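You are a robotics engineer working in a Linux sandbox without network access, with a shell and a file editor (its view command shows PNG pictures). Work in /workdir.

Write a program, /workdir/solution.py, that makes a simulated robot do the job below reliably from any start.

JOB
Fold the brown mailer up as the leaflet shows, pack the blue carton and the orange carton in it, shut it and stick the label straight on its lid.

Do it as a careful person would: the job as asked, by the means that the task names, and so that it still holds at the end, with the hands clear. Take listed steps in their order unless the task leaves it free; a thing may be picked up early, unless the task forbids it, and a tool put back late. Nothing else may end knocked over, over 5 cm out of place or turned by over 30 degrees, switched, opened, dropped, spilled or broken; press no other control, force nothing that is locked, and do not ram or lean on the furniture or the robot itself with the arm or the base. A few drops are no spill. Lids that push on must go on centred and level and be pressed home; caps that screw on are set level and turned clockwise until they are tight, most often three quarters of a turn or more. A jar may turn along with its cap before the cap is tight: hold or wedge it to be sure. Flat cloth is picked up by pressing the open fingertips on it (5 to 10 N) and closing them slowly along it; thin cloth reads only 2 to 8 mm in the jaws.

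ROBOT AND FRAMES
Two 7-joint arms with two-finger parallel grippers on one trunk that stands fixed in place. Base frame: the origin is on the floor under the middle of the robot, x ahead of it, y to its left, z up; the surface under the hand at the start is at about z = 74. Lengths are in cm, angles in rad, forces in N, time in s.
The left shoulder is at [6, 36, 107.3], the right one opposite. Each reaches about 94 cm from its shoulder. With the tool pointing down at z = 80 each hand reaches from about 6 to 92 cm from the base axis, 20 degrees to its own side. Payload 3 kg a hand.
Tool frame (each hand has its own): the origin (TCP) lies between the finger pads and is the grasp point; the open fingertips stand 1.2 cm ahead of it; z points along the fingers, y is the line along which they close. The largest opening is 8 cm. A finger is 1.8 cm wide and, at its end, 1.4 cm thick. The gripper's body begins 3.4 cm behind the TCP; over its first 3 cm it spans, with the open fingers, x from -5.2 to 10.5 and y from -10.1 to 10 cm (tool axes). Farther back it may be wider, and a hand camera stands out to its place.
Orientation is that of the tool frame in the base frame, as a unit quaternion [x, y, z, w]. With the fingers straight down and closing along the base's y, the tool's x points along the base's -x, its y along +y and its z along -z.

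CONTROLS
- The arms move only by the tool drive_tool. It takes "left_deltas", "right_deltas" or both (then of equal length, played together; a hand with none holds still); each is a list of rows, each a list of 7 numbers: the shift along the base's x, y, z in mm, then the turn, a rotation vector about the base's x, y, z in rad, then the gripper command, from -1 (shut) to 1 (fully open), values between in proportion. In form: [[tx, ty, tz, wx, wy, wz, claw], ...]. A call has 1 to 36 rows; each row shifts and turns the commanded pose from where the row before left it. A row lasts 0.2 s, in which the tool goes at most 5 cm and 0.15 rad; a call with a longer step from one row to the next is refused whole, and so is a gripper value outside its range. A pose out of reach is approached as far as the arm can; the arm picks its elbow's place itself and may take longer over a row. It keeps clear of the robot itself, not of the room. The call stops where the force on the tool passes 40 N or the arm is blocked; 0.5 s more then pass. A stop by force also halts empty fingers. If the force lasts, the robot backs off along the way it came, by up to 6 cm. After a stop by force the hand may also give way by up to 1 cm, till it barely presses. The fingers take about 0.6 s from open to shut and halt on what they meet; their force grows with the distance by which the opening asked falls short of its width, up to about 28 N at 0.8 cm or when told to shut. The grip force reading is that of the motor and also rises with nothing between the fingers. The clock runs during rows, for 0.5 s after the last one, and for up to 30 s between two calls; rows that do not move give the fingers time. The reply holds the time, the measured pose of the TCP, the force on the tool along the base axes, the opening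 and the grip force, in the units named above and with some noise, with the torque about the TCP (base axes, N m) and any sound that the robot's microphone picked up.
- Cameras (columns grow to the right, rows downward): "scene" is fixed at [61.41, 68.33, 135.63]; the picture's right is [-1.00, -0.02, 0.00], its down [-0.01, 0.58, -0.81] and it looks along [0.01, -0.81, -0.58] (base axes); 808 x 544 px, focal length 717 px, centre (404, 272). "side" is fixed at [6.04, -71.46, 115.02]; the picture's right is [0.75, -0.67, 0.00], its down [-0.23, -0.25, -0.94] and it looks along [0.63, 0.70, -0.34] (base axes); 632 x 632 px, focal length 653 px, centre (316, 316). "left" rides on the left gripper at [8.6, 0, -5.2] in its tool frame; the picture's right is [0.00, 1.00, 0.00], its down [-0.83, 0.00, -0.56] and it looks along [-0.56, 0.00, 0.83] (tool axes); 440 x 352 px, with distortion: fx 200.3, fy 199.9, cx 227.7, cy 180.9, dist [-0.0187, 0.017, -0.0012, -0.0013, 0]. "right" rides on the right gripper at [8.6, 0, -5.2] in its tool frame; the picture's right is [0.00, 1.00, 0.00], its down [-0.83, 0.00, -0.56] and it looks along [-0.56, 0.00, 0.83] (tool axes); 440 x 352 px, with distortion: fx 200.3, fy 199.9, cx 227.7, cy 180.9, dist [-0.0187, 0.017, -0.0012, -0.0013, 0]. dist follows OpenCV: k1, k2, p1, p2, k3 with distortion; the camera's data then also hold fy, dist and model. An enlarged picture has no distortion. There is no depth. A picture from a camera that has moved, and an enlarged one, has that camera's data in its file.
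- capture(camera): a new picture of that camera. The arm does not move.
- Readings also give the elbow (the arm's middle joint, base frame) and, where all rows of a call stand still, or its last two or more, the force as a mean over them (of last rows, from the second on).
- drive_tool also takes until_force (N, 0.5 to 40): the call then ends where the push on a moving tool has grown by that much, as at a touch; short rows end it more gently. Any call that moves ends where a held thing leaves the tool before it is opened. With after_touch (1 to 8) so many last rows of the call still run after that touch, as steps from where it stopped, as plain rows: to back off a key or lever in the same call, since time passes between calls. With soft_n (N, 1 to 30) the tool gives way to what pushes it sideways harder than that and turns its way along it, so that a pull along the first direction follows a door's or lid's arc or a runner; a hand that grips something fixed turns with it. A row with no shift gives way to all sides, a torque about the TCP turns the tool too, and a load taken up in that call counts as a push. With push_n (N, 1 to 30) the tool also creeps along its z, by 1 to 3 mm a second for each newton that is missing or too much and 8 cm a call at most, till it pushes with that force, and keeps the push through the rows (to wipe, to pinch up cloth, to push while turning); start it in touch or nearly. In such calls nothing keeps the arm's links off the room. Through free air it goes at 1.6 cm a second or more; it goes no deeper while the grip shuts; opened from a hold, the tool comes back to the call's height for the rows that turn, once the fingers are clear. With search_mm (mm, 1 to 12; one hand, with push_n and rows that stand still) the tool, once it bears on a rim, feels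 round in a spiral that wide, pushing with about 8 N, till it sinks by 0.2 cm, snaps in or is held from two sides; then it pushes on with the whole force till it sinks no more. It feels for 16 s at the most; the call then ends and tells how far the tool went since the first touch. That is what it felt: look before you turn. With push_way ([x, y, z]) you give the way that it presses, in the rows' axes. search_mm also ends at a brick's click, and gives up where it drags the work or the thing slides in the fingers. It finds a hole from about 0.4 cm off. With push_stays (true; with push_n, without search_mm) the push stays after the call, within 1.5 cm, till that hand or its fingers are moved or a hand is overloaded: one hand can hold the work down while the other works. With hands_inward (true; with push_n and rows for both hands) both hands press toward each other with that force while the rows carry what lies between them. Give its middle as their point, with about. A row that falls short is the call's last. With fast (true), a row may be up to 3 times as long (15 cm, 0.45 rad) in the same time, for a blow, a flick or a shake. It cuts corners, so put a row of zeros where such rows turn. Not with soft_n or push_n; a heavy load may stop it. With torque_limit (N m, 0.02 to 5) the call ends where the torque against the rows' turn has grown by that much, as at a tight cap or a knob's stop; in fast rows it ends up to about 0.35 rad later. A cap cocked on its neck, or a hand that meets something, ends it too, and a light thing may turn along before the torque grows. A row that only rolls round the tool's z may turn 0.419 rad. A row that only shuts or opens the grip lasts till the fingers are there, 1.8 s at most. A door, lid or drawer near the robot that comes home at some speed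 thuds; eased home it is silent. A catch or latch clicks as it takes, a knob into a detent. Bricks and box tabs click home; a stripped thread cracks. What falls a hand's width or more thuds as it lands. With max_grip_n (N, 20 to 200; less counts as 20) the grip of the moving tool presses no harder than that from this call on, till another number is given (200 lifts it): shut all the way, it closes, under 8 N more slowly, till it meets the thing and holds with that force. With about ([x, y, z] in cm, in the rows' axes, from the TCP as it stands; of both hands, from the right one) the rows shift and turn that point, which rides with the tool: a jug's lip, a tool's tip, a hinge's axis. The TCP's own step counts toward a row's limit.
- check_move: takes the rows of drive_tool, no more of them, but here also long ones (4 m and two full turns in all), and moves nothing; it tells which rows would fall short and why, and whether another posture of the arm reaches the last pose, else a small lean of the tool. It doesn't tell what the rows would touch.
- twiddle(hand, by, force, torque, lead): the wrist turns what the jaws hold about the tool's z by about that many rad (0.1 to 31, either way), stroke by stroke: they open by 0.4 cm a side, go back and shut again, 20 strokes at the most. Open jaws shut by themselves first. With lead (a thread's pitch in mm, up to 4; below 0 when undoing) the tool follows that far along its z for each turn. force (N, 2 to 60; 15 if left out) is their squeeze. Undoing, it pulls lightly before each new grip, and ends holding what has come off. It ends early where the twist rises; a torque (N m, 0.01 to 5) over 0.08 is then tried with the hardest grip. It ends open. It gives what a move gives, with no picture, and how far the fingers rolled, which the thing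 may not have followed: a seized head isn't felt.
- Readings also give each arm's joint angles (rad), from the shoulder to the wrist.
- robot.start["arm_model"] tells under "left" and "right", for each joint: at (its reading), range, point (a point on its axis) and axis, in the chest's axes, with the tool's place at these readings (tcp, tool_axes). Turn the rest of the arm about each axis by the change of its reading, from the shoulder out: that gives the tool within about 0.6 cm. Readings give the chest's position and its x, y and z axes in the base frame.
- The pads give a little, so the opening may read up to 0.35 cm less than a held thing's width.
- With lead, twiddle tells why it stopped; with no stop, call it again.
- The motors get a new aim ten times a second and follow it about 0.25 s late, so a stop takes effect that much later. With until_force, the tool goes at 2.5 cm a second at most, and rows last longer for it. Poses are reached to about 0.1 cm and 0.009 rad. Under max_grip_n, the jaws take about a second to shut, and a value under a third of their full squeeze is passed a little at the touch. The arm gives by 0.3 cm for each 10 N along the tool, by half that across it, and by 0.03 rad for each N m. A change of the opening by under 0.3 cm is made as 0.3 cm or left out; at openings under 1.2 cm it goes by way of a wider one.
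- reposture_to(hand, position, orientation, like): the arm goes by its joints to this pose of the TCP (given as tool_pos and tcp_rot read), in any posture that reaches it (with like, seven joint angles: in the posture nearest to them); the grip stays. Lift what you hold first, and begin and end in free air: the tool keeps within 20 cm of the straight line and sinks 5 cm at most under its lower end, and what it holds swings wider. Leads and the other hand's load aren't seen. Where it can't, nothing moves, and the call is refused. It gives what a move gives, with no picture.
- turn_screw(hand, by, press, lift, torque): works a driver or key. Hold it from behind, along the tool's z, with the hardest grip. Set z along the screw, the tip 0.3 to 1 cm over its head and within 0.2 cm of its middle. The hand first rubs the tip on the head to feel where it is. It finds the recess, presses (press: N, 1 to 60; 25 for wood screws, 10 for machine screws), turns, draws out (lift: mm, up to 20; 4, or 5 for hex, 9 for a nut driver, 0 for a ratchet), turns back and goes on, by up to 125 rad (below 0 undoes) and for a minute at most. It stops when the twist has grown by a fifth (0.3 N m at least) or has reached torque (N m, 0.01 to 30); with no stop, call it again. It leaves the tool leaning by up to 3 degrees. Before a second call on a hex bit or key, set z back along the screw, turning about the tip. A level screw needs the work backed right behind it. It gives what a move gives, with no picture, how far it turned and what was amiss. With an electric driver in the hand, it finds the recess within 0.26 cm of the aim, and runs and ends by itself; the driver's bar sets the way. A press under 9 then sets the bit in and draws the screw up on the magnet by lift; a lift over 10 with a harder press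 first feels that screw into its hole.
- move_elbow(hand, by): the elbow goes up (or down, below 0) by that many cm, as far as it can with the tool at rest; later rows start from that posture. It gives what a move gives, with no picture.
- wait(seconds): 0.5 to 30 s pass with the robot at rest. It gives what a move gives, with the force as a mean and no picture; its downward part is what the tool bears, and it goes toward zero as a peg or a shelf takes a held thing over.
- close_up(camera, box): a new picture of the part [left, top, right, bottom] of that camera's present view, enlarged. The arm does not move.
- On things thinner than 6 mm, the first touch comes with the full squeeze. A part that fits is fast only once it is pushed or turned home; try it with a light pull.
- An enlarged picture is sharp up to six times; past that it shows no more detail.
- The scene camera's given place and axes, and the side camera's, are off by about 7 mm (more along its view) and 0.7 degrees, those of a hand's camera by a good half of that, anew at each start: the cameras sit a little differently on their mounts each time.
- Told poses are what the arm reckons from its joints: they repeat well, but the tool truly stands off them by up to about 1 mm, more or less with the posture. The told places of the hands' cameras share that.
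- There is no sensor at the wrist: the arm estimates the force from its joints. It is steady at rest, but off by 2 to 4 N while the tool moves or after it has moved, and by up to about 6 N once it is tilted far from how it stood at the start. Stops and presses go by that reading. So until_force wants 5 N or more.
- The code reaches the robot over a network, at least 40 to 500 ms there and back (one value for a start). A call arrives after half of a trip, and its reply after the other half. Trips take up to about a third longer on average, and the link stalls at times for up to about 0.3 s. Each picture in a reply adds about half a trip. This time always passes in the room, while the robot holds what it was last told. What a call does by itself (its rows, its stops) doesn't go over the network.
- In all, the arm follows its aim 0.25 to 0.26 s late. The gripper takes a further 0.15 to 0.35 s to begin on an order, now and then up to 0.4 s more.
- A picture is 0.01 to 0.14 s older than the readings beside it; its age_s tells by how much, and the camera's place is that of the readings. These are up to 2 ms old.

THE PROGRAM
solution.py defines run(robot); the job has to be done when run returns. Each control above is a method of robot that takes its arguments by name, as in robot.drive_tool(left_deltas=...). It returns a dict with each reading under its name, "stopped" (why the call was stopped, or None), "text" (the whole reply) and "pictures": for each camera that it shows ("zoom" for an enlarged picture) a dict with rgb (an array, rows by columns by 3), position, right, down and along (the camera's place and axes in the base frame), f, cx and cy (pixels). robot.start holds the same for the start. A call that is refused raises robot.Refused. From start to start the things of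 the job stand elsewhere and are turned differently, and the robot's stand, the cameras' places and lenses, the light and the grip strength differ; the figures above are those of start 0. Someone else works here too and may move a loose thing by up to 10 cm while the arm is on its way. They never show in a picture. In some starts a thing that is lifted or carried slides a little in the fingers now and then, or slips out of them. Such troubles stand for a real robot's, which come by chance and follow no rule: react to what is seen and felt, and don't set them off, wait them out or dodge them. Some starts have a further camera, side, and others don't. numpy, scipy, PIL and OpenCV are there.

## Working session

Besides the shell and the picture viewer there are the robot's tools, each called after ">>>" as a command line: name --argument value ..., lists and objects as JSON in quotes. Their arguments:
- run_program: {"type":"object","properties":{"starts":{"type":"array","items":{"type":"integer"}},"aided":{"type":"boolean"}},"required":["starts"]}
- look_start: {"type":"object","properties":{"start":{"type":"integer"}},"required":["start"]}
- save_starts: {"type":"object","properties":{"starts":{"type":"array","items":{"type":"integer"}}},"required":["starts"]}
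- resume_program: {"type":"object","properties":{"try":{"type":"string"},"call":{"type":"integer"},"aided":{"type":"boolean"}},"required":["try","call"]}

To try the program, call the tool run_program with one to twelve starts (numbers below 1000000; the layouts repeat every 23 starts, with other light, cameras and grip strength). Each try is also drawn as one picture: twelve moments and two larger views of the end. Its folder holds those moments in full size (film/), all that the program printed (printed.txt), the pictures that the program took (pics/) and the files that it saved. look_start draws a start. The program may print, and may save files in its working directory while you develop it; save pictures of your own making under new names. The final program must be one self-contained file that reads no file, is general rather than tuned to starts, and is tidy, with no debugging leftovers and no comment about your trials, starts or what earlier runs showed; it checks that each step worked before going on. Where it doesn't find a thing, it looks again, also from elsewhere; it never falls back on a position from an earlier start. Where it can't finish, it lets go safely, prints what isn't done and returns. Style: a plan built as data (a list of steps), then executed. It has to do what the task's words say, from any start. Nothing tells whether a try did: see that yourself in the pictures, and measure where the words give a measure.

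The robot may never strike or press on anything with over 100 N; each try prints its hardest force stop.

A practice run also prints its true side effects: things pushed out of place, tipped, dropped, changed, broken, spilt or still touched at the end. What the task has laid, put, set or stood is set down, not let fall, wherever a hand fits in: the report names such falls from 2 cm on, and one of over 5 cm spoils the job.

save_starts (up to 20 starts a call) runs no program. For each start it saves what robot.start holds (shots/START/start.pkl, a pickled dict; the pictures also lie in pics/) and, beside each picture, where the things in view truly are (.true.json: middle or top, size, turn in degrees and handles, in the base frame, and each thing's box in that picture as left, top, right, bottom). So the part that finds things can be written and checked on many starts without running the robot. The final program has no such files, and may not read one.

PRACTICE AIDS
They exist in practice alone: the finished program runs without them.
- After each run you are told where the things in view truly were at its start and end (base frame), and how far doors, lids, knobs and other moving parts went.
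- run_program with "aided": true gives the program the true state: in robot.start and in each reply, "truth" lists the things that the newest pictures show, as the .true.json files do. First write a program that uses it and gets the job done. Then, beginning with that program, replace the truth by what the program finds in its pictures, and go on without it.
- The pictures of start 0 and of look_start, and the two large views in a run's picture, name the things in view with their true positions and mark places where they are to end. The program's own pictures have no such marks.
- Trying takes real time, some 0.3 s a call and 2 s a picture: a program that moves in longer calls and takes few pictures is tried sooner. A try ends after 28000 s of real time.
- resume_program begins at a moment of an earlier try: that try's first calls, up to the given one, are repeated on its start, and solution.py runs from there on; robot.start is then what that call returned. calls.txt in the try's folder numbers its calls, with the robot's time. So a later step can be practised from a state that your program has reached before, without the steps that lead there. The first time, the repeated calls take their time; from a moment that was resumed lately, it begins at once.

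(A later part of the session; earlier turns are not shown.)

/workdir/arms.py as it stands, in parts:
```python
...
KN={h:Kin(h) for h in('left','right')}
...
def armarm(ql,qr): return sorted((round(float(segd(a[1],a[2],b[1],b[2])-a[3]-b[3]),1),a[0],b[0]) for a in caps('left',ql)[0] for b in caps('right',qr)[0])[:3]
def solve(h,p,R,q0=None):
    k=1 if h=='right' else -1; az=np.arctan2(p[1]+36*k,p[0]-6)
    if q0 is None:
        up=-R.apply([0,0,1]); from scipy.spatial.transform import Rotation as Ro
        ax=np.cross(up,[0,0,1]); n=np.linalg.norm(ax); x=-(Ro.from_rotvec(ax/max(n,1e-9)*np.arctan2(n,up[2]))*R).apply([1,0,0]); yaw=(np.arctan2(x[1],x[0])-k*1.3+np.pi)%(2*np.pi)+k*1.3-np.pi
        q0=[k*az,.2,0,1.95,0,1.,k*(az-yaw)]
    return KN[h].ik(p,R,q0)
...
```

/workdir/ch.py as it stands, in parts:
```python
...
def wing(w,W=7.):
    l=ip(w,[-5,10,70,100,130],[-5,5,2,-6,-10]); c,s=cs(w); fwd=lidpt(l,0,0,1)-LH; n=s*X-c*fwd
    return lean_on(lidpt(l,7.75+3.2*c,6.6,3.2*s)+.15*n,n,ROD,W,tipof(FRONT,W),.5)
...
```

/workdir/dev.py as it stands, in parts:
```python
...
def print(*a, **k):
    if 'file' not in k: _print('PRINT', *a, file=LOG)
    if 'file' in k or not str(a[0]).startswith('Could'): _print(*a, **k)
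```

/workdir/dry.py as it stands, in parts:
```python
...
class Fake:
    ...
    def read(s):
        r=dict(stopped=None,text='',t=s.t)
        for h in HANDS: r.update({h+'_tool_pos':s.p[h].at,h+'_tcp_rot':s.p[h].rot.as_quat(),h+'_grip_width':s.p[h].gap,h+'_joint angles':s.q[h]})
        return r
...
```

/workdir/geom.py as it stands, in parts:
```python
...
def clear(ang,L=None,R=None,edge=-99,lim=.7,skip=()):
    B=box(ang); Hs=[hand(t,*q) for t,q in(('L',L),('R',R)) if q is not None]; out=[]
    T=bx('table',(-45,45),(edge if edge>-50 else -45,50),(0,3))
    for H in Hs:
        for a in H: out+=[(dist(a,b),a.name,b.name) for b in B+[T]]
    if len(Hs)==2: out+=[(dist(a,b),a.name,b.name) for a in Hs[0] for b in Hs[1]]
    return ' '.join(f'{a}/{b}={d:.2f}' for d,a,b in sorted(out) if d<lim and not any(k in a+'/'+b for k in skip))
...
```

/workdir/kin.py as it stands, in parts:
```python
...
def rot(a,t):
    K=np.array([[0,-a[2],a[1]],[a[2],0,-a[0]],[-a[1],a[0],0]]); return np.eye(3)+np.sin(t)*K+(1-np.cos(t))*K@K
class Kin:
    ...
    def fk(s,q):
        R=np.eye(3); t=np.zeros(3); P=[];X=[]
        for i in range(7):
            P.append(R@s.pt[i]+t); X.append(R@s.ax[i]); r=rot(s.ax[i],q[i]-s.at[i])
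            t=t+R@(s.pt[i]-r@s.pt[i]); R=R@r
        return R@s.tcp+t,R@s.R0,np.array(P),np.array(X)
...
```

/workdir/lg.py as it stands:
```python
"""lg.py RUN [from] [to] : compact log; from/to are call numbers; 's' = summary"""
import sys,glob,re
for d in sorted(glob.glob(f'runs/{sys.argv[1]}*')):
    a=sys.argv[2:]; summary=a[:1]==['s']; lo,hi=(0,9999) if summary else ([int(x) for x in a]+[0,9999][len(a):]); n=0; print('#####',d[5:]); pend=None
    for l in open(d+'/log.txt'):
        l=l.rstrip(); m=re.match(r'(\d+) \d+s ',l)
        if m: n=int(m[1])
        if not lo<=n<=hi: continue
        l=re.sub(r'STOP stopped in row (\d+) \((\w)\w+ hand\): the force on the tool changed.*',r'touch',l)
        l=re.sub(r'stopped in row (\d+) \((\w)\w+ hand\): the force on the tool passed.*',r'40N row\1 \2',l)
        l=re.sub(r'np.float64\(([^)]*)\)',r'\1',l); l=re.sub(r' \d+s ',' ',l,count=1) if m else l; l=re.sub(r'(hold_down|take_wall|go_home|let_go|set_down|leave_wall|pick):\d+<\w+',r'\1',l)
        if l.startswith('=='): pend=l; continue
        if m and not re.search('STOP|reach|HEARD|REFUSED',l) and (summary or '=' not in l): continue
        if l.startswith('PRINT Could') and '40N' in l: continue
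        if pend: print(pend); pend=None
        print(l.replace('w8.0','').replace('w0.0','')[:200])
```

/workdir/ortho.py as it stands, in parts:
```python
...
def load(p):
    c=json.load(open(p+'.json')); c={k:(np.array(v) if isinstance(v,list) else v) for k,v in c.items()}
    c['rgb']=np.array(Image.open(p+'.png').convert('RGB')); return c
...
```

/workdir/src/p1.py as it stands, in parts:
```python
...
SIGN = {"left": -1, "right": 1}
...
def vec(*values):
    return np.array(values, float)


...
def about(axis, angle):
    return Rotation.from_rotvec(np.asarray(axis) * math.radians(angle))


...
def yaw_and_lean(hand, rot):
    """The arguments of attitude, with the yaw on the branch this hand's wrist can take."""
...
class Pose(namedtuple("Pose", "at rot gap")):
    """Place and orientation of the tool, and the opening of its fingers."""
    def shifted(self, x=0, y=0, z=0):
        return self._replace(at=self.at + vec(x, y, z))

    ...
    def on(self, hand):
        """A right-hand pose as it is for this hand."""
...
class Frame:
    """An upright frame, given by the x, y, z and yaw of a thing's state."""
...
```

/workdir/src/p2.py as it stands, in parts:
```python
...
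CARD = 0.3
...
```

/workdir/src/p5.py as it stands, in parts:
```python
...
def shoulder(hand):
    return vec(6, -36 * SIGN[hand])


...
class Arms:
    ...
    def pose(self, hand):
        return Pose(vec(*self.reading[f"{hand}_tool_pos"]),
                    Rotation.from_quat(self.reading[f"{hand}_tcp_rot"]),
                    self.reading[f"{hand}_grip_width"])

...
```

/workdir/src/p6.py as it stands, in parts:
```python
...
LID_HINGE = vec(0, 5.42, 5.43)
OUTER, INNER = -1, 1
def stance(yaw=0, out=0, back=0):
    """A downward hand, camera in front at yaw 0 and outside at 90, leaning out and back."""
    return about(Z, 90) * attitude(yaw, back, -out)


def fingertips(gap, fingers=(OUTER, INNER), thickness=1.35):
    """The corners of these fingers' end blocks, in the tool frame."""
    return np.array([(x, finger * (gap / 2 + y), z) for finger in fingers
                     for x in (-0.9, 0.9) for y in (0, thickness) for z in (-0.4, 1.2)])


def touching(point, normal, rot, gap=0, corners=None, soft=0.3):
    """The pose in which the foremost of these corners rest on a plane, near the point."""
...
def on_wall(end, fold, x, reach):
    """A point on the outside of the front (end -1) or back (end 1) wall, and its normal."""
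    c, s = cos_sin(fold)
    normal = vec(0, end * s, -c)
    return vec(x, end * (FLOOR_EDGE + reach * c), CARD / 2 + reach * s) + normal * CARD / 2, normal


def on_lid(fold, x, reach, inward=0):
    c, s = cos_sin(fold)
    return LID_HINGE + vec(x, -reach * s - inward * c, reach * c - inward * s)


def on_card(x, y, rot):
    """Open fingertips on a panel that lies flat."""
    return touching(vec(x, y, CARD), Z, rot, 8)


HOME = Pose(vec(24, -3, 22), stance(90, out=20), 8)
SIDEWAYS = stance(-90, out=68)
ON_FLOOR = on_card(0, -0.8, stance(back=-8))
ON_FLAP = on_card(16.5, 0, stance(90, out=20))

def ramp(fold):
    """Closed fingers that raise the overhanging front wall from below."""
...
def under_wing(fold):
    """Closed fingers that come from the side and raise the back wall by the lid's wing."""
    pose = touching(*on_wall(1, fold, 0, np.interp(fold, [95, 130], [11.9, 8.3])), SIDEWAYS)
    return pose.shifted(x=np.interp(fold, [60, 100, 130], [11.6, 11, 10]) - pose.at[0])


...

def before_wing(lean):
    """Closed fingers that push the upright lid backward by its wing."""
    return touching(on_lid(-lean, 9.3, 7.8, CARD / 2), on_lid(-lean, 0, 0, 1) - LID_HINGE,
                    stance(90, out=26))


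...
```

```bash
cd /workdir && python3 lg.py 073
```

```text
##### 073_start7
136 go_home:1014 L[0,0,1] R[1,0,-1] fw=72 bw=40 l=1 Lfe=-11 Lbe=-16 Lw=1 Rfe=-10 Rbe=-16 Ro=1 Rt=1 Ri=1 Rw=6 M=(47.0,0.9,0.2,-87) B=(76.6,-35.7,1.1,106) O=(77.6,-45.3,1.1,121) Lb=(79.9,20.9,7.5,-65)
LOOK resume | err [0. 0. 0.] fw=72(+0) bw=40(+48) Lfe=-11(-1) Lbe=-16(+16) Rfe=-10(+1) Rbe=-16(+17) Rw=6(+1)
== 7 draw the mailer to the bench (call 139)
140 take_wall:1168 R[-1,0,-1]w6.0 fw=73 bw=88
143 carry:1169 R[-2,0,-2]w0.3 fw=71 bw=87 M=(47.0,0.8,0.3,-87,t2)
144 carry:1171 R[-1,0,2]w0.3 fw=72 bw=86 M=(58.0,0.0,0.2,-89)
145 leave_wall:1172 R[-1,0,0]w2.0 M=(58.0,0.0,0.1,-89)
146 leave_wall:1172 R[0,1,-2]w6.0 M=(57.7,-0.1,0.1,-90)
LOOK draw the mailer to the bench | err [0.3 0.1 0. ] fw=72(+1) bw=86(-45) Lfe=-11(+0) Lbe=-16(+0) Rfe=-10(+0) Rbe=-16(+0) Rw=6(+0)
== 8 fold the right ears in (call 151)
154 hold_down:1180 L[0,0,1] M=(57.7,-0.1,0.2,-90) touch
156 fold_ears:1182 L[-4,0,15] R[0,-2,0] bw=77 Rbe=-14 Ro=0 Rw=5
157 fold_ears:1183 L[-4,0,15] R[-1,-2,-1] bw=87 Rbe=125 right hand out of reach, approached as far as the arm can: row 13 (row 13: the arm would meet the other arm; short by 0.8 cm and 0.035 rad)
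PRINT Could not fold the right ears in this time: a pose is out of reach.
158 let_go:944 L[-4,0,15] Rbe=124
159 let_go:945 L[1,-1,0] bw=86 Rbe=99 M=(58.1,1.4,0.1,-88)
160 let_go:944 R[-2,-2,-1] Rbe=98 M=(58.1,1.5,0.1,-88)
161 let_go:945 R[0,1,-1] Rbe=67 M=(57.8,2.0,0.1,-90)
LOOK fold the right ears in | err [-0.1 -2.1  0. ] fw=72(+0) bw=86(-0) Lfe=-11(+0) Lbe=-16(+0) Rfe=-10(+96) Rbe=67(+19) Rw=5(+1)
169 hold_down:1180 L[1,-1,-1] M=(57.8,2.0,0.2,-90) touch
171 fold_ears:1182 L[-4,-1,15] R[-1,-2,1] bw=77 Li=1 M=(57.9,2.0,0.2,-90)
172 fold_ears:1183 L[-4,-1,16] R[-2,-1,0] bw=75 l=0 Rbe=143
174 fold_ears:1185 L[-4,0,15] R[-1,0,-2] Rbe=84
176 fold_ears:1188 L[-1,-2,17] R[1,-2,0] fw=81 Lt=-1 Rfe=155 M=(58.2,2.0,0.2,-89)
178 fold_ears:1189 L[-1,-2,16] R[0,1,-1] Rfe=90 M=(58.2,2.0,0.1,-89)
179 fold_ears:1191 L[0,0,0] Lt=0 Li=0 M=(58.2,2.0,0.2,-89)
LOOK fold the right ears in | err [-0.4  0.  -1. ] fw=81(-9) bw=75(+11) Lfe=-11(+0) Lbe=-16(-0) Rfe=90(-4) Rbe=84(+2) Rw=5(-0)
== 9 fold the left ears in (call 184)
187 hold_down:1180 R[-1,0,1] Rt=0 Ri=0 touch
189 fold_ears:1182 L[0,0,0] R[-6,0,16] Lw=0 M=(58.2,2.0,0.2,-89,t1)
190 fold_ears:1183 L[2,0,-1] R[-7,-1,17] fw=78 bw=77 Lbe=150 M=(58.3,2.0,0.2,-89)
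192 fold_ears:1185 L[1,0,0] R[-6,-1,16] Lbe=88
194 fold_ears:1188 L[0,2,1] R[-6,0,17] fw=84 Lfe=148 Ri=1 M=(58.4,2.0,0.2,-89)
196 fold_ears:1189 L[1,-1,-2] R[-6,0,17] Lfe=86
197 fold_ears:1191 R[0,1,-2] Ri=0
LOOK fold the left ears in | err [-0.2  0.   0. ] fw=84(-4) bw=77(-2) Lfe=86(-0) Lbe=88(-2) Rfe=90(+0) Rbe=84(+0) Rw=5(+0)
== 10 fold and lock the left side (call 202)
203 take_wall:1206 R[-1,0,-1]w6.0 fw=80
205 take_wall:1206 R[-1,-1,-1]w0.3 fw=88 Lbe=87 M=(58.3,1.9,0.2,-89)
207 fold_side:1210 L[0,-1,1]w4.5 R[-1,0,-2]w0.3 fw=81 Rbe=83 Ro=5 Rt=2 Ri=2 M=(58.3,1.4,4.4,-89,t16)
208 fold_side:1211 L[-1,0,-1]w4.5 Lo=3 Lt=1 Li=1
209 fold_side:1213 L[-1,1,0]w3.6 R[0,-1,1]w0.3 fw=87 Lo=47 Lt=8 Li=6 Ro=1 Rt=1 M=(58.5,1.9,0.3,-89,t1)
210 fold_side:1216 L[-1,0,5]w2.3 fw=88 bw=78 Lfe=90 Lbe=99 Lo=90 Lt=72 Li=29 M=(58.4,1.8,0.2,-89)
211 fold_side:1218 L[0,0,1]w4.6 Lfe=88 Lbe=88 Lo=81 Lt=53 Li=17 M=(58.4,1.9,0.2,-89)
212 fold_side:1221 L[1,-2,4]w2.9 bw=80 Lfe=89 Lbe=89 Lo=88 Lt=70 Li=78
213 lock_side:1234<fold_side:1222 L[0,-2,2]w2.3 Lo=89 Lt=68 Li=95
214 lock_side:1235<fold_side:1222 L[0,-2,2]w0.9 bw=82 Lfe=90 Lbe=90 Lo=90 Lt=64 Li=116
216 lock_side:1238<fold_side:1222 L[-5,0,26]w0.9 bw=83 Lt=76 Li=104
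217 lock_side:1239<fold_side:1222 L[1,-1,12]w0.9 Lt=77 Li=103
218 lock_side:1240<fold_side:1222 L[0,0,2]w7.0 Lbe=89 Lt=76
220 leave_wall:1223 R[-1,0,-1]w2.0 M=(58.4,1.9,0.1,-89)
222 go_home:1014 L[0,-1,-1] R[-2,1,-2] Ri=1
LOOK fold and lock the left side | err [0.  0.1 0. ] fw=88(-4) bw=83(-6) Lfe=90(-3) Lbe=89(-2) Lo=90(+0) Lt=76(+14) Li=103(-13) Rfe=90(+0) Rbe=83(+0) Rw=5(+0)
== 11 fold and lock the right side (call 225)
228 take_wall:1206 L[-1,-1,0]w0.3 Lt=75 Li=104 M=(58.4,1.9,0.2,-89)
230 lean_lid_back:1229<fold_side:1208 R[-4,0,1] fw=87 bw=82 l=-18 Lbe=90 Lt=71 Li=108 Rw=-9 M=(58.6,1.9,0.2,-88,t1)
231 lean_lid_back:1230<fold_side:1208 R[-1,1,-1] fw=88 Rw=-2 M=(58.4,1.9,0.2,-89)
233 fold_side:1210 L[1,-2,-1]w0.3 R[-1,0,0]w4.5 Ro=0 M=(58.4,2.9,0.2,-89)
235 fold_side:1213 L[-1,6,14]w0.3 R[-1,0,-1]w3.5 Lfe=89 Lbe=89 Lo=87 Lt=52 Li=94 M=(58.5,2.0,0.2,-89)
236 fold_side:1216 L[-1,4,13]w0.3 R[0,0,0]w2.3 l=-6
237 fold_side:1218 L[0,3,12]w0.3 R[-1,-1,0]w4.6 Li=93
238 fold_side:1221 L[0,3,12]w0.3 R[-1,1,0]w2.8 Lt=53
240 lock_side:1235<fold_side:1222 R[-1,0,0]w0.3 Li=92 STOP stopped in row 16 (right hand): the held thing left the tool; the commanded pose is now the measured one
241 lock_side:1235<fold_side:1222 R[-1,0,0]w0.3 M=(58.5,1.9,0.2,-89)
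242 lock_side:1237<fold_side:1222 R[-2,-1,0]w0.7 Lt=54
243 lock_side:1238<fold_side:1222 R[-10,-7,29]w0.7 M=(58.5,2.0,0.2,-89)
247 leave_wall:1223 L[2,-2,1]w2.0 fw=87 Lo=86 Lt=53 Li=88 M=(58.6,2.2,0.1,-90)
248 leave_wall:1223 L[0,-1,-1]w6.0 fw=86 Lfe=86 Lt=44 Li=66 M=(58.5,2.4,0.1,-90)
249 go_home:1014 L[2,-3,0] R[0,0,-1] Lo=52
LOOK fold and lock the right side | err [-0.1 -0.5  1. ] fw=86(+2) bw=82(+0) l=-6(+6) Lfe=86(+3) Lbe=89(+1) Lo=52(+38) Lt=44(+32) Li=66(+37) Rfe=90(+0) Rbe=83(+0) Ro=0(+90) Rt=1(+89) Ri=1(+89) Rw=-2(+
253 take_wall:1206 L[1,0,1]w6.0 Lbe=86
254 take_wall:1206 L[-1,-3,0]w2.0 Lo=40 Li=68 M=(58.5,2.5,0.1,-91)
255 take_wall:1206 L[-2,-3,-1]w0.3 fw=88 Lo=41 M=(58.4,2.5,0.2,-90)
256 fold_side:1209 R[-2,0,1]w4.5 M=(58.5,2.5,0.2,-90)
257 fold_side:1210 L[1,-1,-1]w0.3 R[-1,1,0]w4.5 fw=73 Lt=43 Li=66 M=(58.3,2.8,3.6,-90,t20)
258 fold_side:1211 R[-1,0,-2]w4.5 Ro=8 Rt=3 Ri=2 M=(58.4,2.8,3.6,-90,t20)
259 fold_side:1213 L[0,1,4]w0.3 R[0,-3,0]w3.6 fw=88 Lo=40 Lt=44 Li=68 Ro=48 Rt=7 Ri=6 M=(58.5,2.6,0.2,-89)
260 fold_side:1216 R[0,0,5]w2.1 Lo=41 Li=67 Rbe=90 Ro=90 Rt=64 Ri=38 M=(58.5,2.6,0.1,-90)
261 fold_side:1218 R[0,-1,0]w4.6 Rbe=88 Ro=82 Rt=46 Ri=24 M=(58.4,2.5,0.2,-90)
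262 fold_side:1221 R[-2,1,2]w2.9 Li=68 Rbe=89 Ro=88 Rt=85 Ri=64 M=(58.4,2.5,0.1,-90)
263 lock_side:1234<fold_side:1222 R[-1,1,1]w2.3 Ro=89 Rt=86 Ri=78 M=(58.4,2.5,0.2,-90)
264 lock_side:1235<fold_side:1222 R[-2,4,3]w0.9 Rbe=90 Ro=90 Rt=75 Ri=105 M=(58.4,2.4,0.1,-90)
265 lock_side:1237<fold_side:1222 R[0,1,0]w0.9 M=(58.4,2.4,0.2,-90)
266 lock_side:1238<fold_side:1222 R[-7,-5,27]w0.9 Rt=86 Ri=94 M=(58.4,2.5,0.1,-90) HEARD click, click
267 lock_side:1239<fold_side:1222 R[-2,-1,13]w0.9 Rt=87
268 lock_side:1240<fold_side:1222 R[-1,0,0]w7.0 Rfe=89 Rbe=89 Rt=85 M=(58.4,2.5,0.2,-90)
270 leave_wall:1223 L[2,0,1]w2.0 Lo=40 M=(58.4,2.5,0.1,-90)
271 leave_wall:1223 L[0,0,-1]w6.0 Li=66 Rw=-1 M=(58.1,2.6,0.1,-89)
272 go_home:1014 L[0,-2,-1] R[0,0,-1] Lo=41
LOOK fold and lock the right side | err [ 0.4 -0.2 -1. ] fw=88(-3) bw=82(+1) l=-6(-0) Lfe=86(+0) Lbe=86(+3) Lo=41(+11) Lt=44(+0) Li=66(+0) Rfe=89(+0) Rbe=89(-6) Ro=90(+0) Rt=85(+5) Ri=94(-4)
== 12 pack the blue carton (call 275)
280 pick:1073 R[0,0,-2]w4.5 B=(76.5,-35.7,3.1,106)
281 pack:1074 R[-1,-1,0]w3.8 B=(69.5,-30.9,1.1,98) STOP stopped in row 6 (right hand): the held thing left the tool; the commanded pose is now the measured one
PRINT Could not pack the blue carton this time: the carton is not in the fingers.
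LOOK pack the blue carton | err [0. 0. 0.] fw=88(+0) bw=82(+0) l=-6(+0) Lfe=86(+0) Lbe=86(+0) Lo=41(+0) Lt=44(+0) Li=66(+0) Rfe=89(+0) Rbe=89(+0) Ro=90(+0) Rt=85(+0) Ri=94(+0)
295 pick:1073 R[-2,0,-2]w4.5 B=(69.4,-30.9,3.1,98)
296 pack:1074 R[0,0,-1]w4.5 B=(56.1,-21.4,3.9,91,t4)
297 pack:1076 R[-1,0,0]w4.5 bw=88 B=(58.4,5.0,5.9,91,t4)
298 set_down:1077 R[-2,0,0]w4.5 Li=67 B=(58.4,5.1,2.4,91,t4)
299 set_down:1077 R[-1,0,1]w4.5 Lo=38 Lt=46 Li=74 B=(58.5,5.1,1.6,91,t4) touch
300 set_down:1077 R[-1,1,1]w5.3 Lo=39 B=(58.3,5.1,1.4,91)
301 set_down:1077 R[0,0,-2]w5.3 Lo=41 Lt=44 Li=66
302 pack:1080 R[-1,1,1] Lo=34 B=(58.3,6.4,1.4,91)
303 pack:1082 R[0,0,0] Lo=40 Lt=38 Li=60
LOOK pack the blue carton | err [0. 0. 0.] fw=88(-0) bw=88(-6) l=-6(+0) Lfe=86(+0) Lbe=86(+0) Lo=40(+0) Lt=38(+5) Li=60(+6) Rfe=89(+0) Rbe=89(+0) Ro=90(+0) Rt=85(+0) Ri=94(+0)
== 13 pack the orange carton (call 307)
312 pick:1073 R[-1,0,-1]w4.5 O=(77.6,-45.3,3.0,121)
313 pack:1074 R[-1,-1,-2]w4.5 O=(56.1,-21.4,4.0,91)
314 pack:1076 R[-1,-1,-1]w4.5 O=(58.5,0.1,6.0,91)
315 set_down:1077 R[0,0,0]w4.5 O=(58.5,0.1,2.5,91)
316 set_down:1077 R[-1,0,1]w4.5 O=(58.5,0.2,1.4,91) touch
317 set_down:1077 R[-1,0,1]w5.3 B=(58.3,6.9,1.4,91) O=(58.5,0.1,1.4,91)
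LOOK pack the orange carton | err [0. 0. 0.] fw=88(+0) bw=88(+0) l=-6(+0) Lfe=86(+0) Lbe=86(+0) Lo=40(+0) Lt=38(+0) Li=60(+0) Rfe=89(+0) Rbe=89(+0) Ro=90(+0) Rt=85(+0) Ri=94(+0)
== 14 fold the left wing (call 324)
327 take_wall:1246 R[0,0,-1]w0.3 M=(58.1,2.6,0.2,-89) B=(58.3,6.9,1.4,90)
328 fold_wing:1249 L[1,1,2]w7.0 l=-5 Lw=2
329 fold_wing:1250 L[16,30,9]w6.7 R[-11,-20,9]w0.3 fw=92 bw=83 l=17 Li=63 Lw=21 Rfe=90 Rbe=90 M=(58.4,1.5,0.9,-92,t6) B=(58.7,5.8,2.4,87,t6) O=(58.5,-1.0,2.1,88,t6)
330 fold_wing:1251 L[2,3,2]w1.8 fw=91 l=10 Lt=40 Lw=10 Rbe=89 M=(57.9,1.7,0.9,-89,t5) B=(58.0,5.9,2.4,90,t5) O=(58.2,-0.8,2.1,91,t5) STOP 40N row5 l
333 let_go:944 L[4,2,3]w3.2 fw=92 bw=87 l=11 Lw=12 M=(57.8,1.8,1.0,-88,t6) B=(57.8,6.0,2.5,91,t6) O=(58.1,-0.7,2.2,92,t6)
334 let_go:945 L[0,-1,1]w3.2 fw=90 bw=89 l=5 Lw=7 Rbe=90 M=(57.9,1.7,0.7,-89,t3) B=(58.0,6.0,2.2,91,t3) O=(58.2,-0.7,1.9,91,t3)
335 let_go:944 R[-1,1,-1]w1.8 M=(57.9,1.7,0.1,-89) B=(58.0,6.0,1.4,90) O=(58.3,-0.7,1.4,91)
337 go_home:1014 L[2,-1,0] R[-1,-1,-1] Lo=41
LOOK fold the left wing | err [0.2 0.9 0. ] fw=90(-1) bw=89(-1) l=5(-11) Lfe=86(-0) Lbe=86(-1) Lo=41(-1) Lt=40(-2) Li=63(-2) Lw=7(+78) Rfe=90(-0) Rbe=90(-0) Ro=90(+0) Rt=85(+0) Ri=94(-0)
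342 take_wall:1246 R[-2,-1,-1]w1.9 O=(58.2,-0.7,1.4,91)
343 take_wall:1246 R[-2,-1,-1]w0.3 fw=89 M=(57.9,1.7,0.2,-89,t1) B=(58.0,6.0,1.5,91,t1) O=(58.2,-0.7,1.5,91,t1)
344 fold_wing:1249 L[1,0,1]w7.0 B=(58.0,6.1,1.5,91,t1)
345 fold_wing:1250 L[4,2,2]w6.9 fw=91 bw=88 l=9 Lfe=87 Li=66 Lw=12 M=(58.0,-2.8,0.5,-85,t4) B=(57.4,1.9,1.7,91,t4) O=(58.1,-5.1,1.7,94,t4)
346 fold_wing:1251 L[4,3,2]w1.8 bw=87 l=12 Lt=43 Li=67 Lw=17 M=(58.0,-3.2,0.5,-88,t4) B=(57.7,1.5,1.8,88,t4) O=(58.0,-5.5,1.8,91,t4)
347 fold_wing:1252 L[1,-1,2]w7.0 fw=90 bw=88 Lfe=86 Li=66 Lw=7 M=(58.0,-3.2,0.3,-89,t1) B=(57.6,1.9,1.5,90,t1) O=(58.2,-5.2,1.5,93,t1)
348 fold_wing:1258 L[0,-1,2]w7.0 B=(57.6,1.8,1.5,90,t1)
349 leave_wall:1259 R[-2,1,-1]w2.0 M=(57.9,-3.2,0.1,-89) B=(57.6,1.9,1.4,90) O=(58.2,-5.2,1.4,93)
350 leave_wall:1259 R[-1,-1,-1]w6.0 l=4
353 look:1015 Rbe=89
LOOK fold the left wing | err [0.  4.9 0. ] fw=90(-0) bw=88(+1) l=4(+0) Lfe=86(+0) Lbe=86(+0) Lo=41(+0) Lt=43(-2) Li=66(-3) Lw=7(+78) Rfe=90(+0) Rbe=89(+0) Ro=90(+0) Rt=85(+0) Ri=94(-0)
GAVE UP fold the left wing every try has failed
PRINT GAVE UP fold the left wing every try has failed
```

```bash
cd /workdir && cat > tr.py <<'EOF'
import pickle,glob,sys,numpy as np
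np.set_printoptions(precision=2,suppress=True,linewidth=200)
def trace(run):
    f=open(glob.glob(f'runs/{run}*')[0]+'/trace.pk','rb'); out=[]
    while True:
        try: out.append(pickle.load(f))
        except EOFError: return out
if __name__=='__main__':
    import arms as AR
    for e in trace(sys.argv[1]):
        r=e['r']
        if 'left_joint angles' in r and int(sys.argv[2])<=e['n']<=int(sys.argv[3]):
            print(e['n'],e['where'][0],*[f"{h[0].upper()}{np.round(r[h+'_tool_pos']).astype(int)}{np.array(r[h+'_joint angles']).round(1)}" for h in('left','right')],AR.armarm(r['left_joint angles'],r['right_joint angles'])[0])
EOF
python3 tr.py 073 147 178; python3 -c "
import arms as AR,numpy as np
print(AR.KN['left'].rng.round(2).tolist(),AR.KN['right'].rng.round(2).tolist())"; python3 - <<'EOF'
import sys; sys.path.insert(0,'/workdir')
from tr import *
T=trace('073')
for e in T:
    if e['n'] in(157,): print(e['r'].keys())
EOF
```

```text
147 go_home:932 L[55 24 96][-0.   0.   0.2  2.4  0.5  0.8 -1.8] R[ 55 -24  96][-2.1 -0.   2.3  2.4  0.5  0.8 -1.8] (33.6, 'bulge', 'bulge')
148 go_home:935 L[55 24 96][-0.   0.   0.2  2.4  0.5  0.8 -1.8] R[ 55 -24  96][-2.7 -0.   2.9  2.4  0.5  0.8 -1.8] (33.8, 'bulge', 'bulge')
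152 fold_ears:1178 L[58 16 81][ 0.1  0.5  0.3  2.2  0.6  0.4 -1.8] R[ 62 -14  87][-2.1 -0.5  2.5  2.1  1.4  0.7 -1.9] (18.6, 'bulge', 'bulge')
153 hold_down:951 L[58 16 76][ 0.   0.6  0.3  2.2  0.6  0.3 -1.8] R[ 62 -14  87][-2.1 -0.5  2.5  2.1  1.4  0.7 -1.9] (19.4, 'bulge', 'bulge')
154 hold_down:952 L[58 16 76][ 0.   0.6  0.3  2.2  0.6  0.3 -1.8] R[ 62 -14  87][-2.1 -0.5  2.5  2.1  1.4  0.7 -1.9] (19.6, 'bulge', 'bulge')
155 hold_down:953 L[58 16 76][ 0.   0.6  0.3  2.2  0.6  0.3 -1.8] R[ 62 -14  87][-2.1 -0.5  2.5  2.1  1.4  0.7 -1.9] (19.6, 'bulge', 'bulge')
156 fold_ears:1182 L[58 16 76][ 0.   0.6  0.3  2.2  0.6  0.3 -1.8] R[62 -9 78][-2.1 -0.8  2.5  2.   1.7  0.7 -2. ] (12.8, 'bulge', 'bulge')
157 fold_ears:1183 L[58 16 76][ 0.   0.6  0.3  2.2  0.6  0.3 -1.8] R[58 -3 78][-1.8 -0.9  2.4  2.   1.4  0.4 -0.7] (0.7, 'bulge', 'bulge')
158 let_go:944 L[58 16 76][ 0.   0.6  0.3  2.2  0.6  0.3 -1.8] R[58 -3 78][-1.8 -0.9  2.4  2.   1.4  0.4 -0.7] (0.8, 'bulge', 'bulge')
159 let_go:945 L[58 19 83][-0.   0.4  0.3  2.3  0.6  0.4 -1.8] R[58 -3 78][-1.8 -0.9  2.4  2.   1.4  0.4 -0.7] (5.0, 'bulge', 'bulge')
160 let_go:944 L[58 19 83][-0.   0.4  0.3  2.3  0.6  0.4 -1.8] R[58 -3 78][-1.8 -0.9  2.4  2.   1.4  0.4 -0.7] (5.0, 'bulge', 'bulge')
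161 let_go:945 L[58 19 83][-0.   0.4  0.3  2.3  0.6  0.4 -1.8] R[56 -5 86][-1.6 -0.7  2.2  2.2  1.3  0.4 -0.6] (6.4, 'bulge', 'bulge')
162 go_home:932 L[55 24 96][-0.1  0.   0.2  2.4  0.5  0.7 -1.8] R[ 55 -24  96][-1.7 -0.   1.8  2.4  0.6  0.8 -1.8] (33.4, 'bulge', 'bulge')
163 go_home:935 L[55 24 96][-0.1  0.   0.2  2.4  0.5  0.7 -1.8] R[ 55 -24  96][-0.3  0.   0.5  2.4  0.5  0.7 -1.8] (33.6, 'bulge', 'bulge')
167 fold_ears:1178 L[58 18 81][-0.   0.5  0.3  2.2  0.5  0.4 -1.8] R[ 62 -12  87][-0.3  0.5  0.7  2.2  0.4  0.1 -1.3] (19.5, 'bulge', 'bulge')
168 hold_down:951 L[58 18 76][-0.   0.6  0.3  2.2  0.5  0.3 -1.8] R[ 62 -12  87][-0.3  0.6  0.7  2.2  0.4  0.1 -1.3] (20.0, 'bulge', 'bulge')
169 hold_down:952 L[58 18 76][-0.   0.6  0.3  2.2  0.5  0.3 -1.8] R[ 62 -12  87][-0.3  0.6  0.7  2.2  0.4  0.1 -1.3] (20.1, 'bulge', 'bulge')
170 hold_down:953 L[58 18 76][-0.   0.6  0.3  2.2  0.5  0.3 -1.8] R[ 62 -12  87][-0.3  0.6  0.7  2.2  0.4  0.1 -1.3] (20.1, 'bulge', 'bulge')
171 fold_ears:1182 L[58 18 76][-0.   0.6  0.3  2.2  0.5  0.3 -1.8] R[62 -7 78][-0.1  0.8  0.6  2.1  0.4 -0.  -1.2] (13.9, 'bulge', 'bulge')
172 fold_ears:1183 L[58 18 76][-0.   0.6  0.3  2.2  0.5  0.3 -1.8] R[59  0 78][ 1.   0.7 -0.3  2.   0.8  0.1 -0.3] (3.0, 'bulge', 'bulge')
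173 fold_ears:1183 L[58 18 76][-0.   0.6  0.3  2.2  0.5  0.3 -1.8] R[59  0 78][ 1.   0.7 -0.3  2.   0.8  0.1 -0.3] (3.0, 'bulge', 'bulge')
174 fold_ears:1185 L[58 18 76][-0.   0.6  0.3  2.2  0.5  0.3 -1.8] R[56 -5 85][ 0.8  0.4 -0.2  2.3  0.7  0.1 -0.5] (9.8, 'bulge', 'bulge')
175 fold_ears:1187 L[58 18 76][-0.   0.6  0.3  2.2  0.5  0.3 -1.8] R[49 -9 77][ 0.7  0.5 -0.1  2.3  1.2  0.3 -0.5] (11.3, 'bulge', 'bulge')
176 fold_ears:1188 L[58 18 76][-0.   0.6  0.3  2.2  0.5  0.3 -1.8] R[55 -5 78][ 0.8  0.6 -0.2  2.1  1.   0.4 -0.3] (7.3, 'bulge', 'bulge')
177 fold_ears:1188 L[58 18 76][-0.   0.6  0.3  2.2  0.5  0.3 -1.8] R[55 -5 78][ 0.8  0.6 -0.2  2.1  1.   0.4 -0.3] (7.3, 'bulge', 'bulge')
178 fold_ears:1189 L[58 18 76][-0.   0.6  0.3  2.2  0.5  0.3 -1.8] R[ 55 -10  86][ 0.8  0.4 -0.3  2.3  0.8  0.5 -0.2] (14.2, 'bulge', 'bulge')
[[-2.86, 2.86], [-1.73, 1.73], [-2.86, 2.86], [0.1, 3.04], [-2.86, 2.86], [-0.58, 3.12], [-3.65, 2.08]] [[-2.86, 2.86], [-1.73, 1.73], [-2.86, 2.86], [0.1, 3.04], [-2.86, 2.86], [-0.58, 3.12], [-3.65, 2.08]]
dict_keys(['stopped', 't', 'left_tool_pos', 'left_tcp_rot', 'left_ft_force', 'left_still pressing with', 'left_moment', 'left_grip_width', 'left_grasp_force', 'left_joint angles', 'left_elbow', 'right_tool_pos', 'right_tcp_rot', 'right_ft_force', 'right_moment', 'right_grip_width', 'right_grasp_force', 'right_joint angles', 'right_elbow', 'right hand out of reach, approached as far as the arm can', "right joints allow a turn about the tool's z of", 'chest position', 'chest axes', 'stops so far'])
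```

```bash
cd /workdir && cat > ka.py <<'EOF'
"""static arm analysis"""
import glob
for f in sorted(glob.glob('src/p*.py')): exec(compile(open(f).read(),f,'exec'))
import arms as AR
np.set_printoptions(precision=2,suppress=True,linewidth=200)
def ik3(h,pose,q3=0,q=None):
    K=AR.KN[h]; k=SIGN[h]; out=pose.at[:2]-shoulder(h); b=math.atan2(out[1],out[0]); roll=b-math.radians(yaw_and_lean(h,pose.rot)[0])
    q=vec(k*b,.5,q3,1.95,0,.8,k*roll) if q is None else q.copy(); q[2]=q3; R=pose.rot.as_matrix(); f=[0,1,3,4,5,6]
    for i in range(60):
        tp,tR,P,A=K.fk(q); e=np.r_[(pose.at-tp)/30,Rotation.from_matrix(R@tR.T).as_rotvec()]
        if np.linalg.norm(e)<1e-4: break
        J=np.vstack([np.cross(A,tp-P).T/30,A.T])[:,f]; d=np.linalg.solve(J.T@J+1e-4*np.eye(6),J.T@e); q[f]+=d*min(1,.3/np.abs(d).max()); q=np.clip(q,K.rng[:,0],K.rng[:,1])
    return q,np.linalg.norm(e)*30
def pair(x,y,L,R,q3=(0,0),yaw=-90):
    F=Frame(x,y,74,yaw); ql,el=ik3('left',F.pose(L.on('left')),q3[0]); qr,er=ik3('right',F.pose(R),q3[1])
    return AR.armarm(ql,qr)[0],ql,qr,el,er
EOF
cat > t18.py <<'EOF'
from ka import *
rest=on_card(1.5,1.5,stance(180,back=26))
for x in(46,51,61):
  for y in(0,-8,-16,-24):
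    a=pair(x,y,rest,ramp(135)); b=pair(x,y,ramp(135),rest)
    print(x,y,'R works',a[0],f'{a[3]:.1f} {a[4]:.1f}',a[2].round(1),'| L works',b[0],f'{b[3]:.1f} {b[4]:.1f}')
for q3 in(-.5,0,.5): print(q3,[pair(51,-8,rest,ramp(135),(q3,k))[0][0] for k in(-.5,0,.5)])
for hx,hy,hz in((24,4,18),(24,0,22),(24,4,22),(24,6,16)): print(ik3('right',Frame(58,0,74,-90).pose(Pose(vec(hx,hy,hz),stance(90,out=20),8)))[0])
EOF
python3 t18.py
```

```text
46 0 R works (0.5, 'bulge', 'fore') 0.0 14.1 [ 0.7  0.4  0.   2.4 -1.9  0.4  2.1] | L works (0.5, 'fore', 'bulge') 14.1 0.0
46 -8 R works (-0.3, 'bulge', 'fore') 0.0 19.1 [ 0.6  0.4  0.   2.5 -2.2  0.4  2.1] | L works (1.5, 'fore', 'bulge') 8.9 0.0
46 -16 R works (-0.8, 'bulge', 'fore') 0.0 23.8 [ 0.4  0.3  0.   2.6 -2.5  0.4  2.1] | L works (2.7, 'fore', 'bulge') 3.8 0.0
46 -24 R works (-0.8, 'bulge', 'fore') 0.0 27.9 [ 0.2  0.3  0.   2.7 -2.8  0.4  2.1] | L works (3.9, 'wrist', 'bulge') 0.0 0.0
51 0 R works (1.1, 'bulge', 'fore') 0.0 11.2 [ 0.7  0.5  0.   2.3 -1.9  0.4  2.1] | L works (1.1, 'fore', 'bulge') 11.2 0.0
51 -8 R works (0.2, 'bulge', 'fore') 0.0 16.5 [ 0.5  0.4  0.   2.4 -2.2  0.4  2.1] | L works (2.2, 'fore', 'bulge') 6.0 0.0
51 -16 R works (-0.3, 'bulge', 'fore') 0.0 21.6 [ 0.4  0.4  0.   2.5 -2.5  0.3  2.1] | L works (3.4, 'fore', 'bulge') 0.8 0.0
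51 -24 R works (3.6, 'bulge', 'bulge') 1.0 9.4 [ 0.4  0.6  0.   2.8  0.3 -0.6  0.1] | L works (4.4, 'wrist', 'bulge') 0.0 0.0
61 0 R works (2.9, 'bulge', 'fore') 0.0 3.5 [ 0.5  0.6  0.   2.  -1.7  0.3  2.1] | L works (2.9, 'fore', 'bulge') 3.5 0.0
61 -8 R works (2.1, 'bulge', 'fore') 0.0 8.9 [ 0.4  0.6  0.   2.1 -2.   0.3  2.1] | L works (3.7, 'wrist', 'bulge') 0.0 0.0
61 -16 R works (1.0, 'bulge', 'fore') 3.0 14.9 [ 0.3  0.5  0.   2.2 -2.3  0.2  2.1] | L works (4.5, 'wrist', 'bulge') 0.0 0.0
61 -24 R works (2.9, 'bulge', 'bulge') 7.9 1.1 [ 0.3  0.6  0.   2.5  0.3 -0.6 -0. ] | L works (5.1, 'wrist', 'wrist') 0.0 0.0
-0.5 [-4.1, -1.8, -0.2]
0 [-1.9, 0.2, 1.7]
0.5 [-0.1, 2.1, 3.4]
[ 0.15  0.27  0.    2.15  0.52  0.74 -1.82]
[ 0.15  0.1   0.    2.28  0.5   0.78 -1.78]
[ 0.14  0.2   0.    2.13  0.48  0.82 -1.77]
[ 0.14  0.36  0.    2.08  0.53  0.73 -1.83]
```

```bash
cd /workdir && python3 - <<'EOF'
def sub(f,a,b,n=1):
    s=open(f).read(); assert s.count(a)>=1,(f,a); open(f,'w').write(s.replace(a,b) if n==0 else s.replace(a,b,n))
sub('src/p6.py','HOME = Pose(vec(24, -3, 22), stance(90, out=20), 8)','HOME = Pose(vec(24, 0, 20), stance(90, out=20), 8)')
sub('src/p6.py','ON_FLAP = on_card(16.5, 0, stance(90, out=20))','ON_FLAP = on_card(17, 0, stance(90, out=24))')
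sub('src/p6.py','''    pose = touching(*on_wall(1, fold, 0, np.interp(fold, [95, 130], [11.9, 8.3])), SIDEWAYS)
    return pose.shifted(x=np.interp(fold, [60, 100, 130], [11.6, 11, 10]) - pose.at[0])
''','''    pose = touching(*on_wall(1, fold, 0, 11.9), SIDEWAYS)
    return pose.shifted(x=11.5 - pose.at[0])


def behind_wing(fold):
    """The same with open fingers, whose back pad gets close to the wing's crease."""
    rot = SIDEWAYS * about(Z, np.interp(fold, [90, 140], [0, 20]))
    contact = on_wall(1, fold, 0, np.interp(fold, [40, 85, 130], [12.5, 11, 8.3]))
    pose = touching(*contact, rot, 8, fingertips(8, [INNER]))
    return pose.shifted(x=np.interp(fold, [90, 140], [9.9, 10.2]) - pose.at[0])
''')
sub('src/p6.py','''def before_wing(lean):
    """Closed fingers that push the upright lid backward by its wing."""
    return touching(on_lid(-lean, 9.3, 7.8, CARD / 2), on_lid(-lean, 0, 0, 1) - LID_HINGE,
                    stance(90, out=26))
''','''def lid_nudge(way, lean):
    """Closed fingers that push the upright lid forward (way 1) or backward (-1) by its wing."""
    return touching(on_lid(way * lean, 9.3, 7.8, -way * CARD / 2),
                    on_lid(way * lean, 0, 0, -way) - LID_HINGE, stance(90, out=26))
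''')
EOF
cat > t19.py <<'EOF'
from ka import *
import geom
for f in(26,32,40,50,60,75,90,105,115,125,139):
    p=behind_wing(f); print(f,p.at,geom.clear(dict(bw=max(f,40),fw=75,rfe=-12,rlw=6),R=tuple(p),lim=.8))
for w,l in((1,-30),(1,0),(1,20)): print(w,l,lid_nudge(w,l).at,geom.clear(dict(bw=90+min(l,0)*0+max(l,-15),fw=88,rfe=88,rbe=88),R=tuple(lid_nudge(w,l))))
print(geom.clear(dict(bw=90,fw=88),R=tuple(ON_FLAP),lim=1.5))
EOF
python3 t19.py
```

```text
26 [ 9.9  12.63  4.46] Rtip-/rbe=0.11 Rtip-/bw=0.43 Rbody/rlw=0.57 Rshin-/rbe=0.79
32 [ 9.9  12.07  5.64] Rbody/rlw=0.57
40 [ 9.9  11.11  7.1 ] Rtip+/rlw=0.19 Rroot+/rlw=0.32 Rshin+/rlw=0.60 Rbody/rlw=0.60 Rtip+/l=0.70
50 [9.9  9.42 8.47] Rtip+/rlw=0.20 Rroot+/rlw=0.47 Rbody/rlw=0.57 Rtip+/l=0.70 Rshin+/rlw=0.73
60 [9.9  7.57 9.52] Rtip+/rlw=0.21 Rbody/rlw=0.57 Rroot+/rlw=0.62 Rtip+/l=0.70
75 [ 9.9   4.63 10.58] Rtip+/rlw=0.23 Rbody/rlw=0.57 Rtip+/l=0.70
90 [ 9.9   1.57 11.  ] Rtip+/rlw=0.07 Rbody/rlw=0.57 Rtip+/l=0.70
105 [ 9.99 -0.75 10.95] Rtip+/rlw=0.17 Rbody/rlw=0.71
115 [10.05 -2.03 10.29] Rtip+/rlw=0.19 Rbody/rlw=0.78
125 [10.11 -3.    9.37] Rtip+/rlw=0.20 Rshin+/rlw=0.73 Rbody/rlw=0.76
139 [10.19 -4.3   8.26] Rtip+/rlw=0.22 Rshin+/rlw=0.73
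1 -30 [ 9.65 10.91 11.55] Rroot+/rlw=-0.26 Rshin+/rlw=-0.13 Rblk/tf=-0.10 Rbody/rlw=0.61 Rtip+/rlw=0.66
1 0 [ 9.48  6.92 13.59] Rshin+/rlw=-0.33 Rtip+/rlw=-0.00 Rblk/tf=0.16 Rtip+/l=0.39
1 20 [ 9.37  4.39 13.89] 
Rtip-/riw=0.00 Rtip+/riw=0.00 Rtip-/table=0.30 Rtip+/table=0.30 Rtip-/rwt=0.73 Rtip+/rwt=0.73 Rtip+/row=1.43 Rtip-/row=1.43
```

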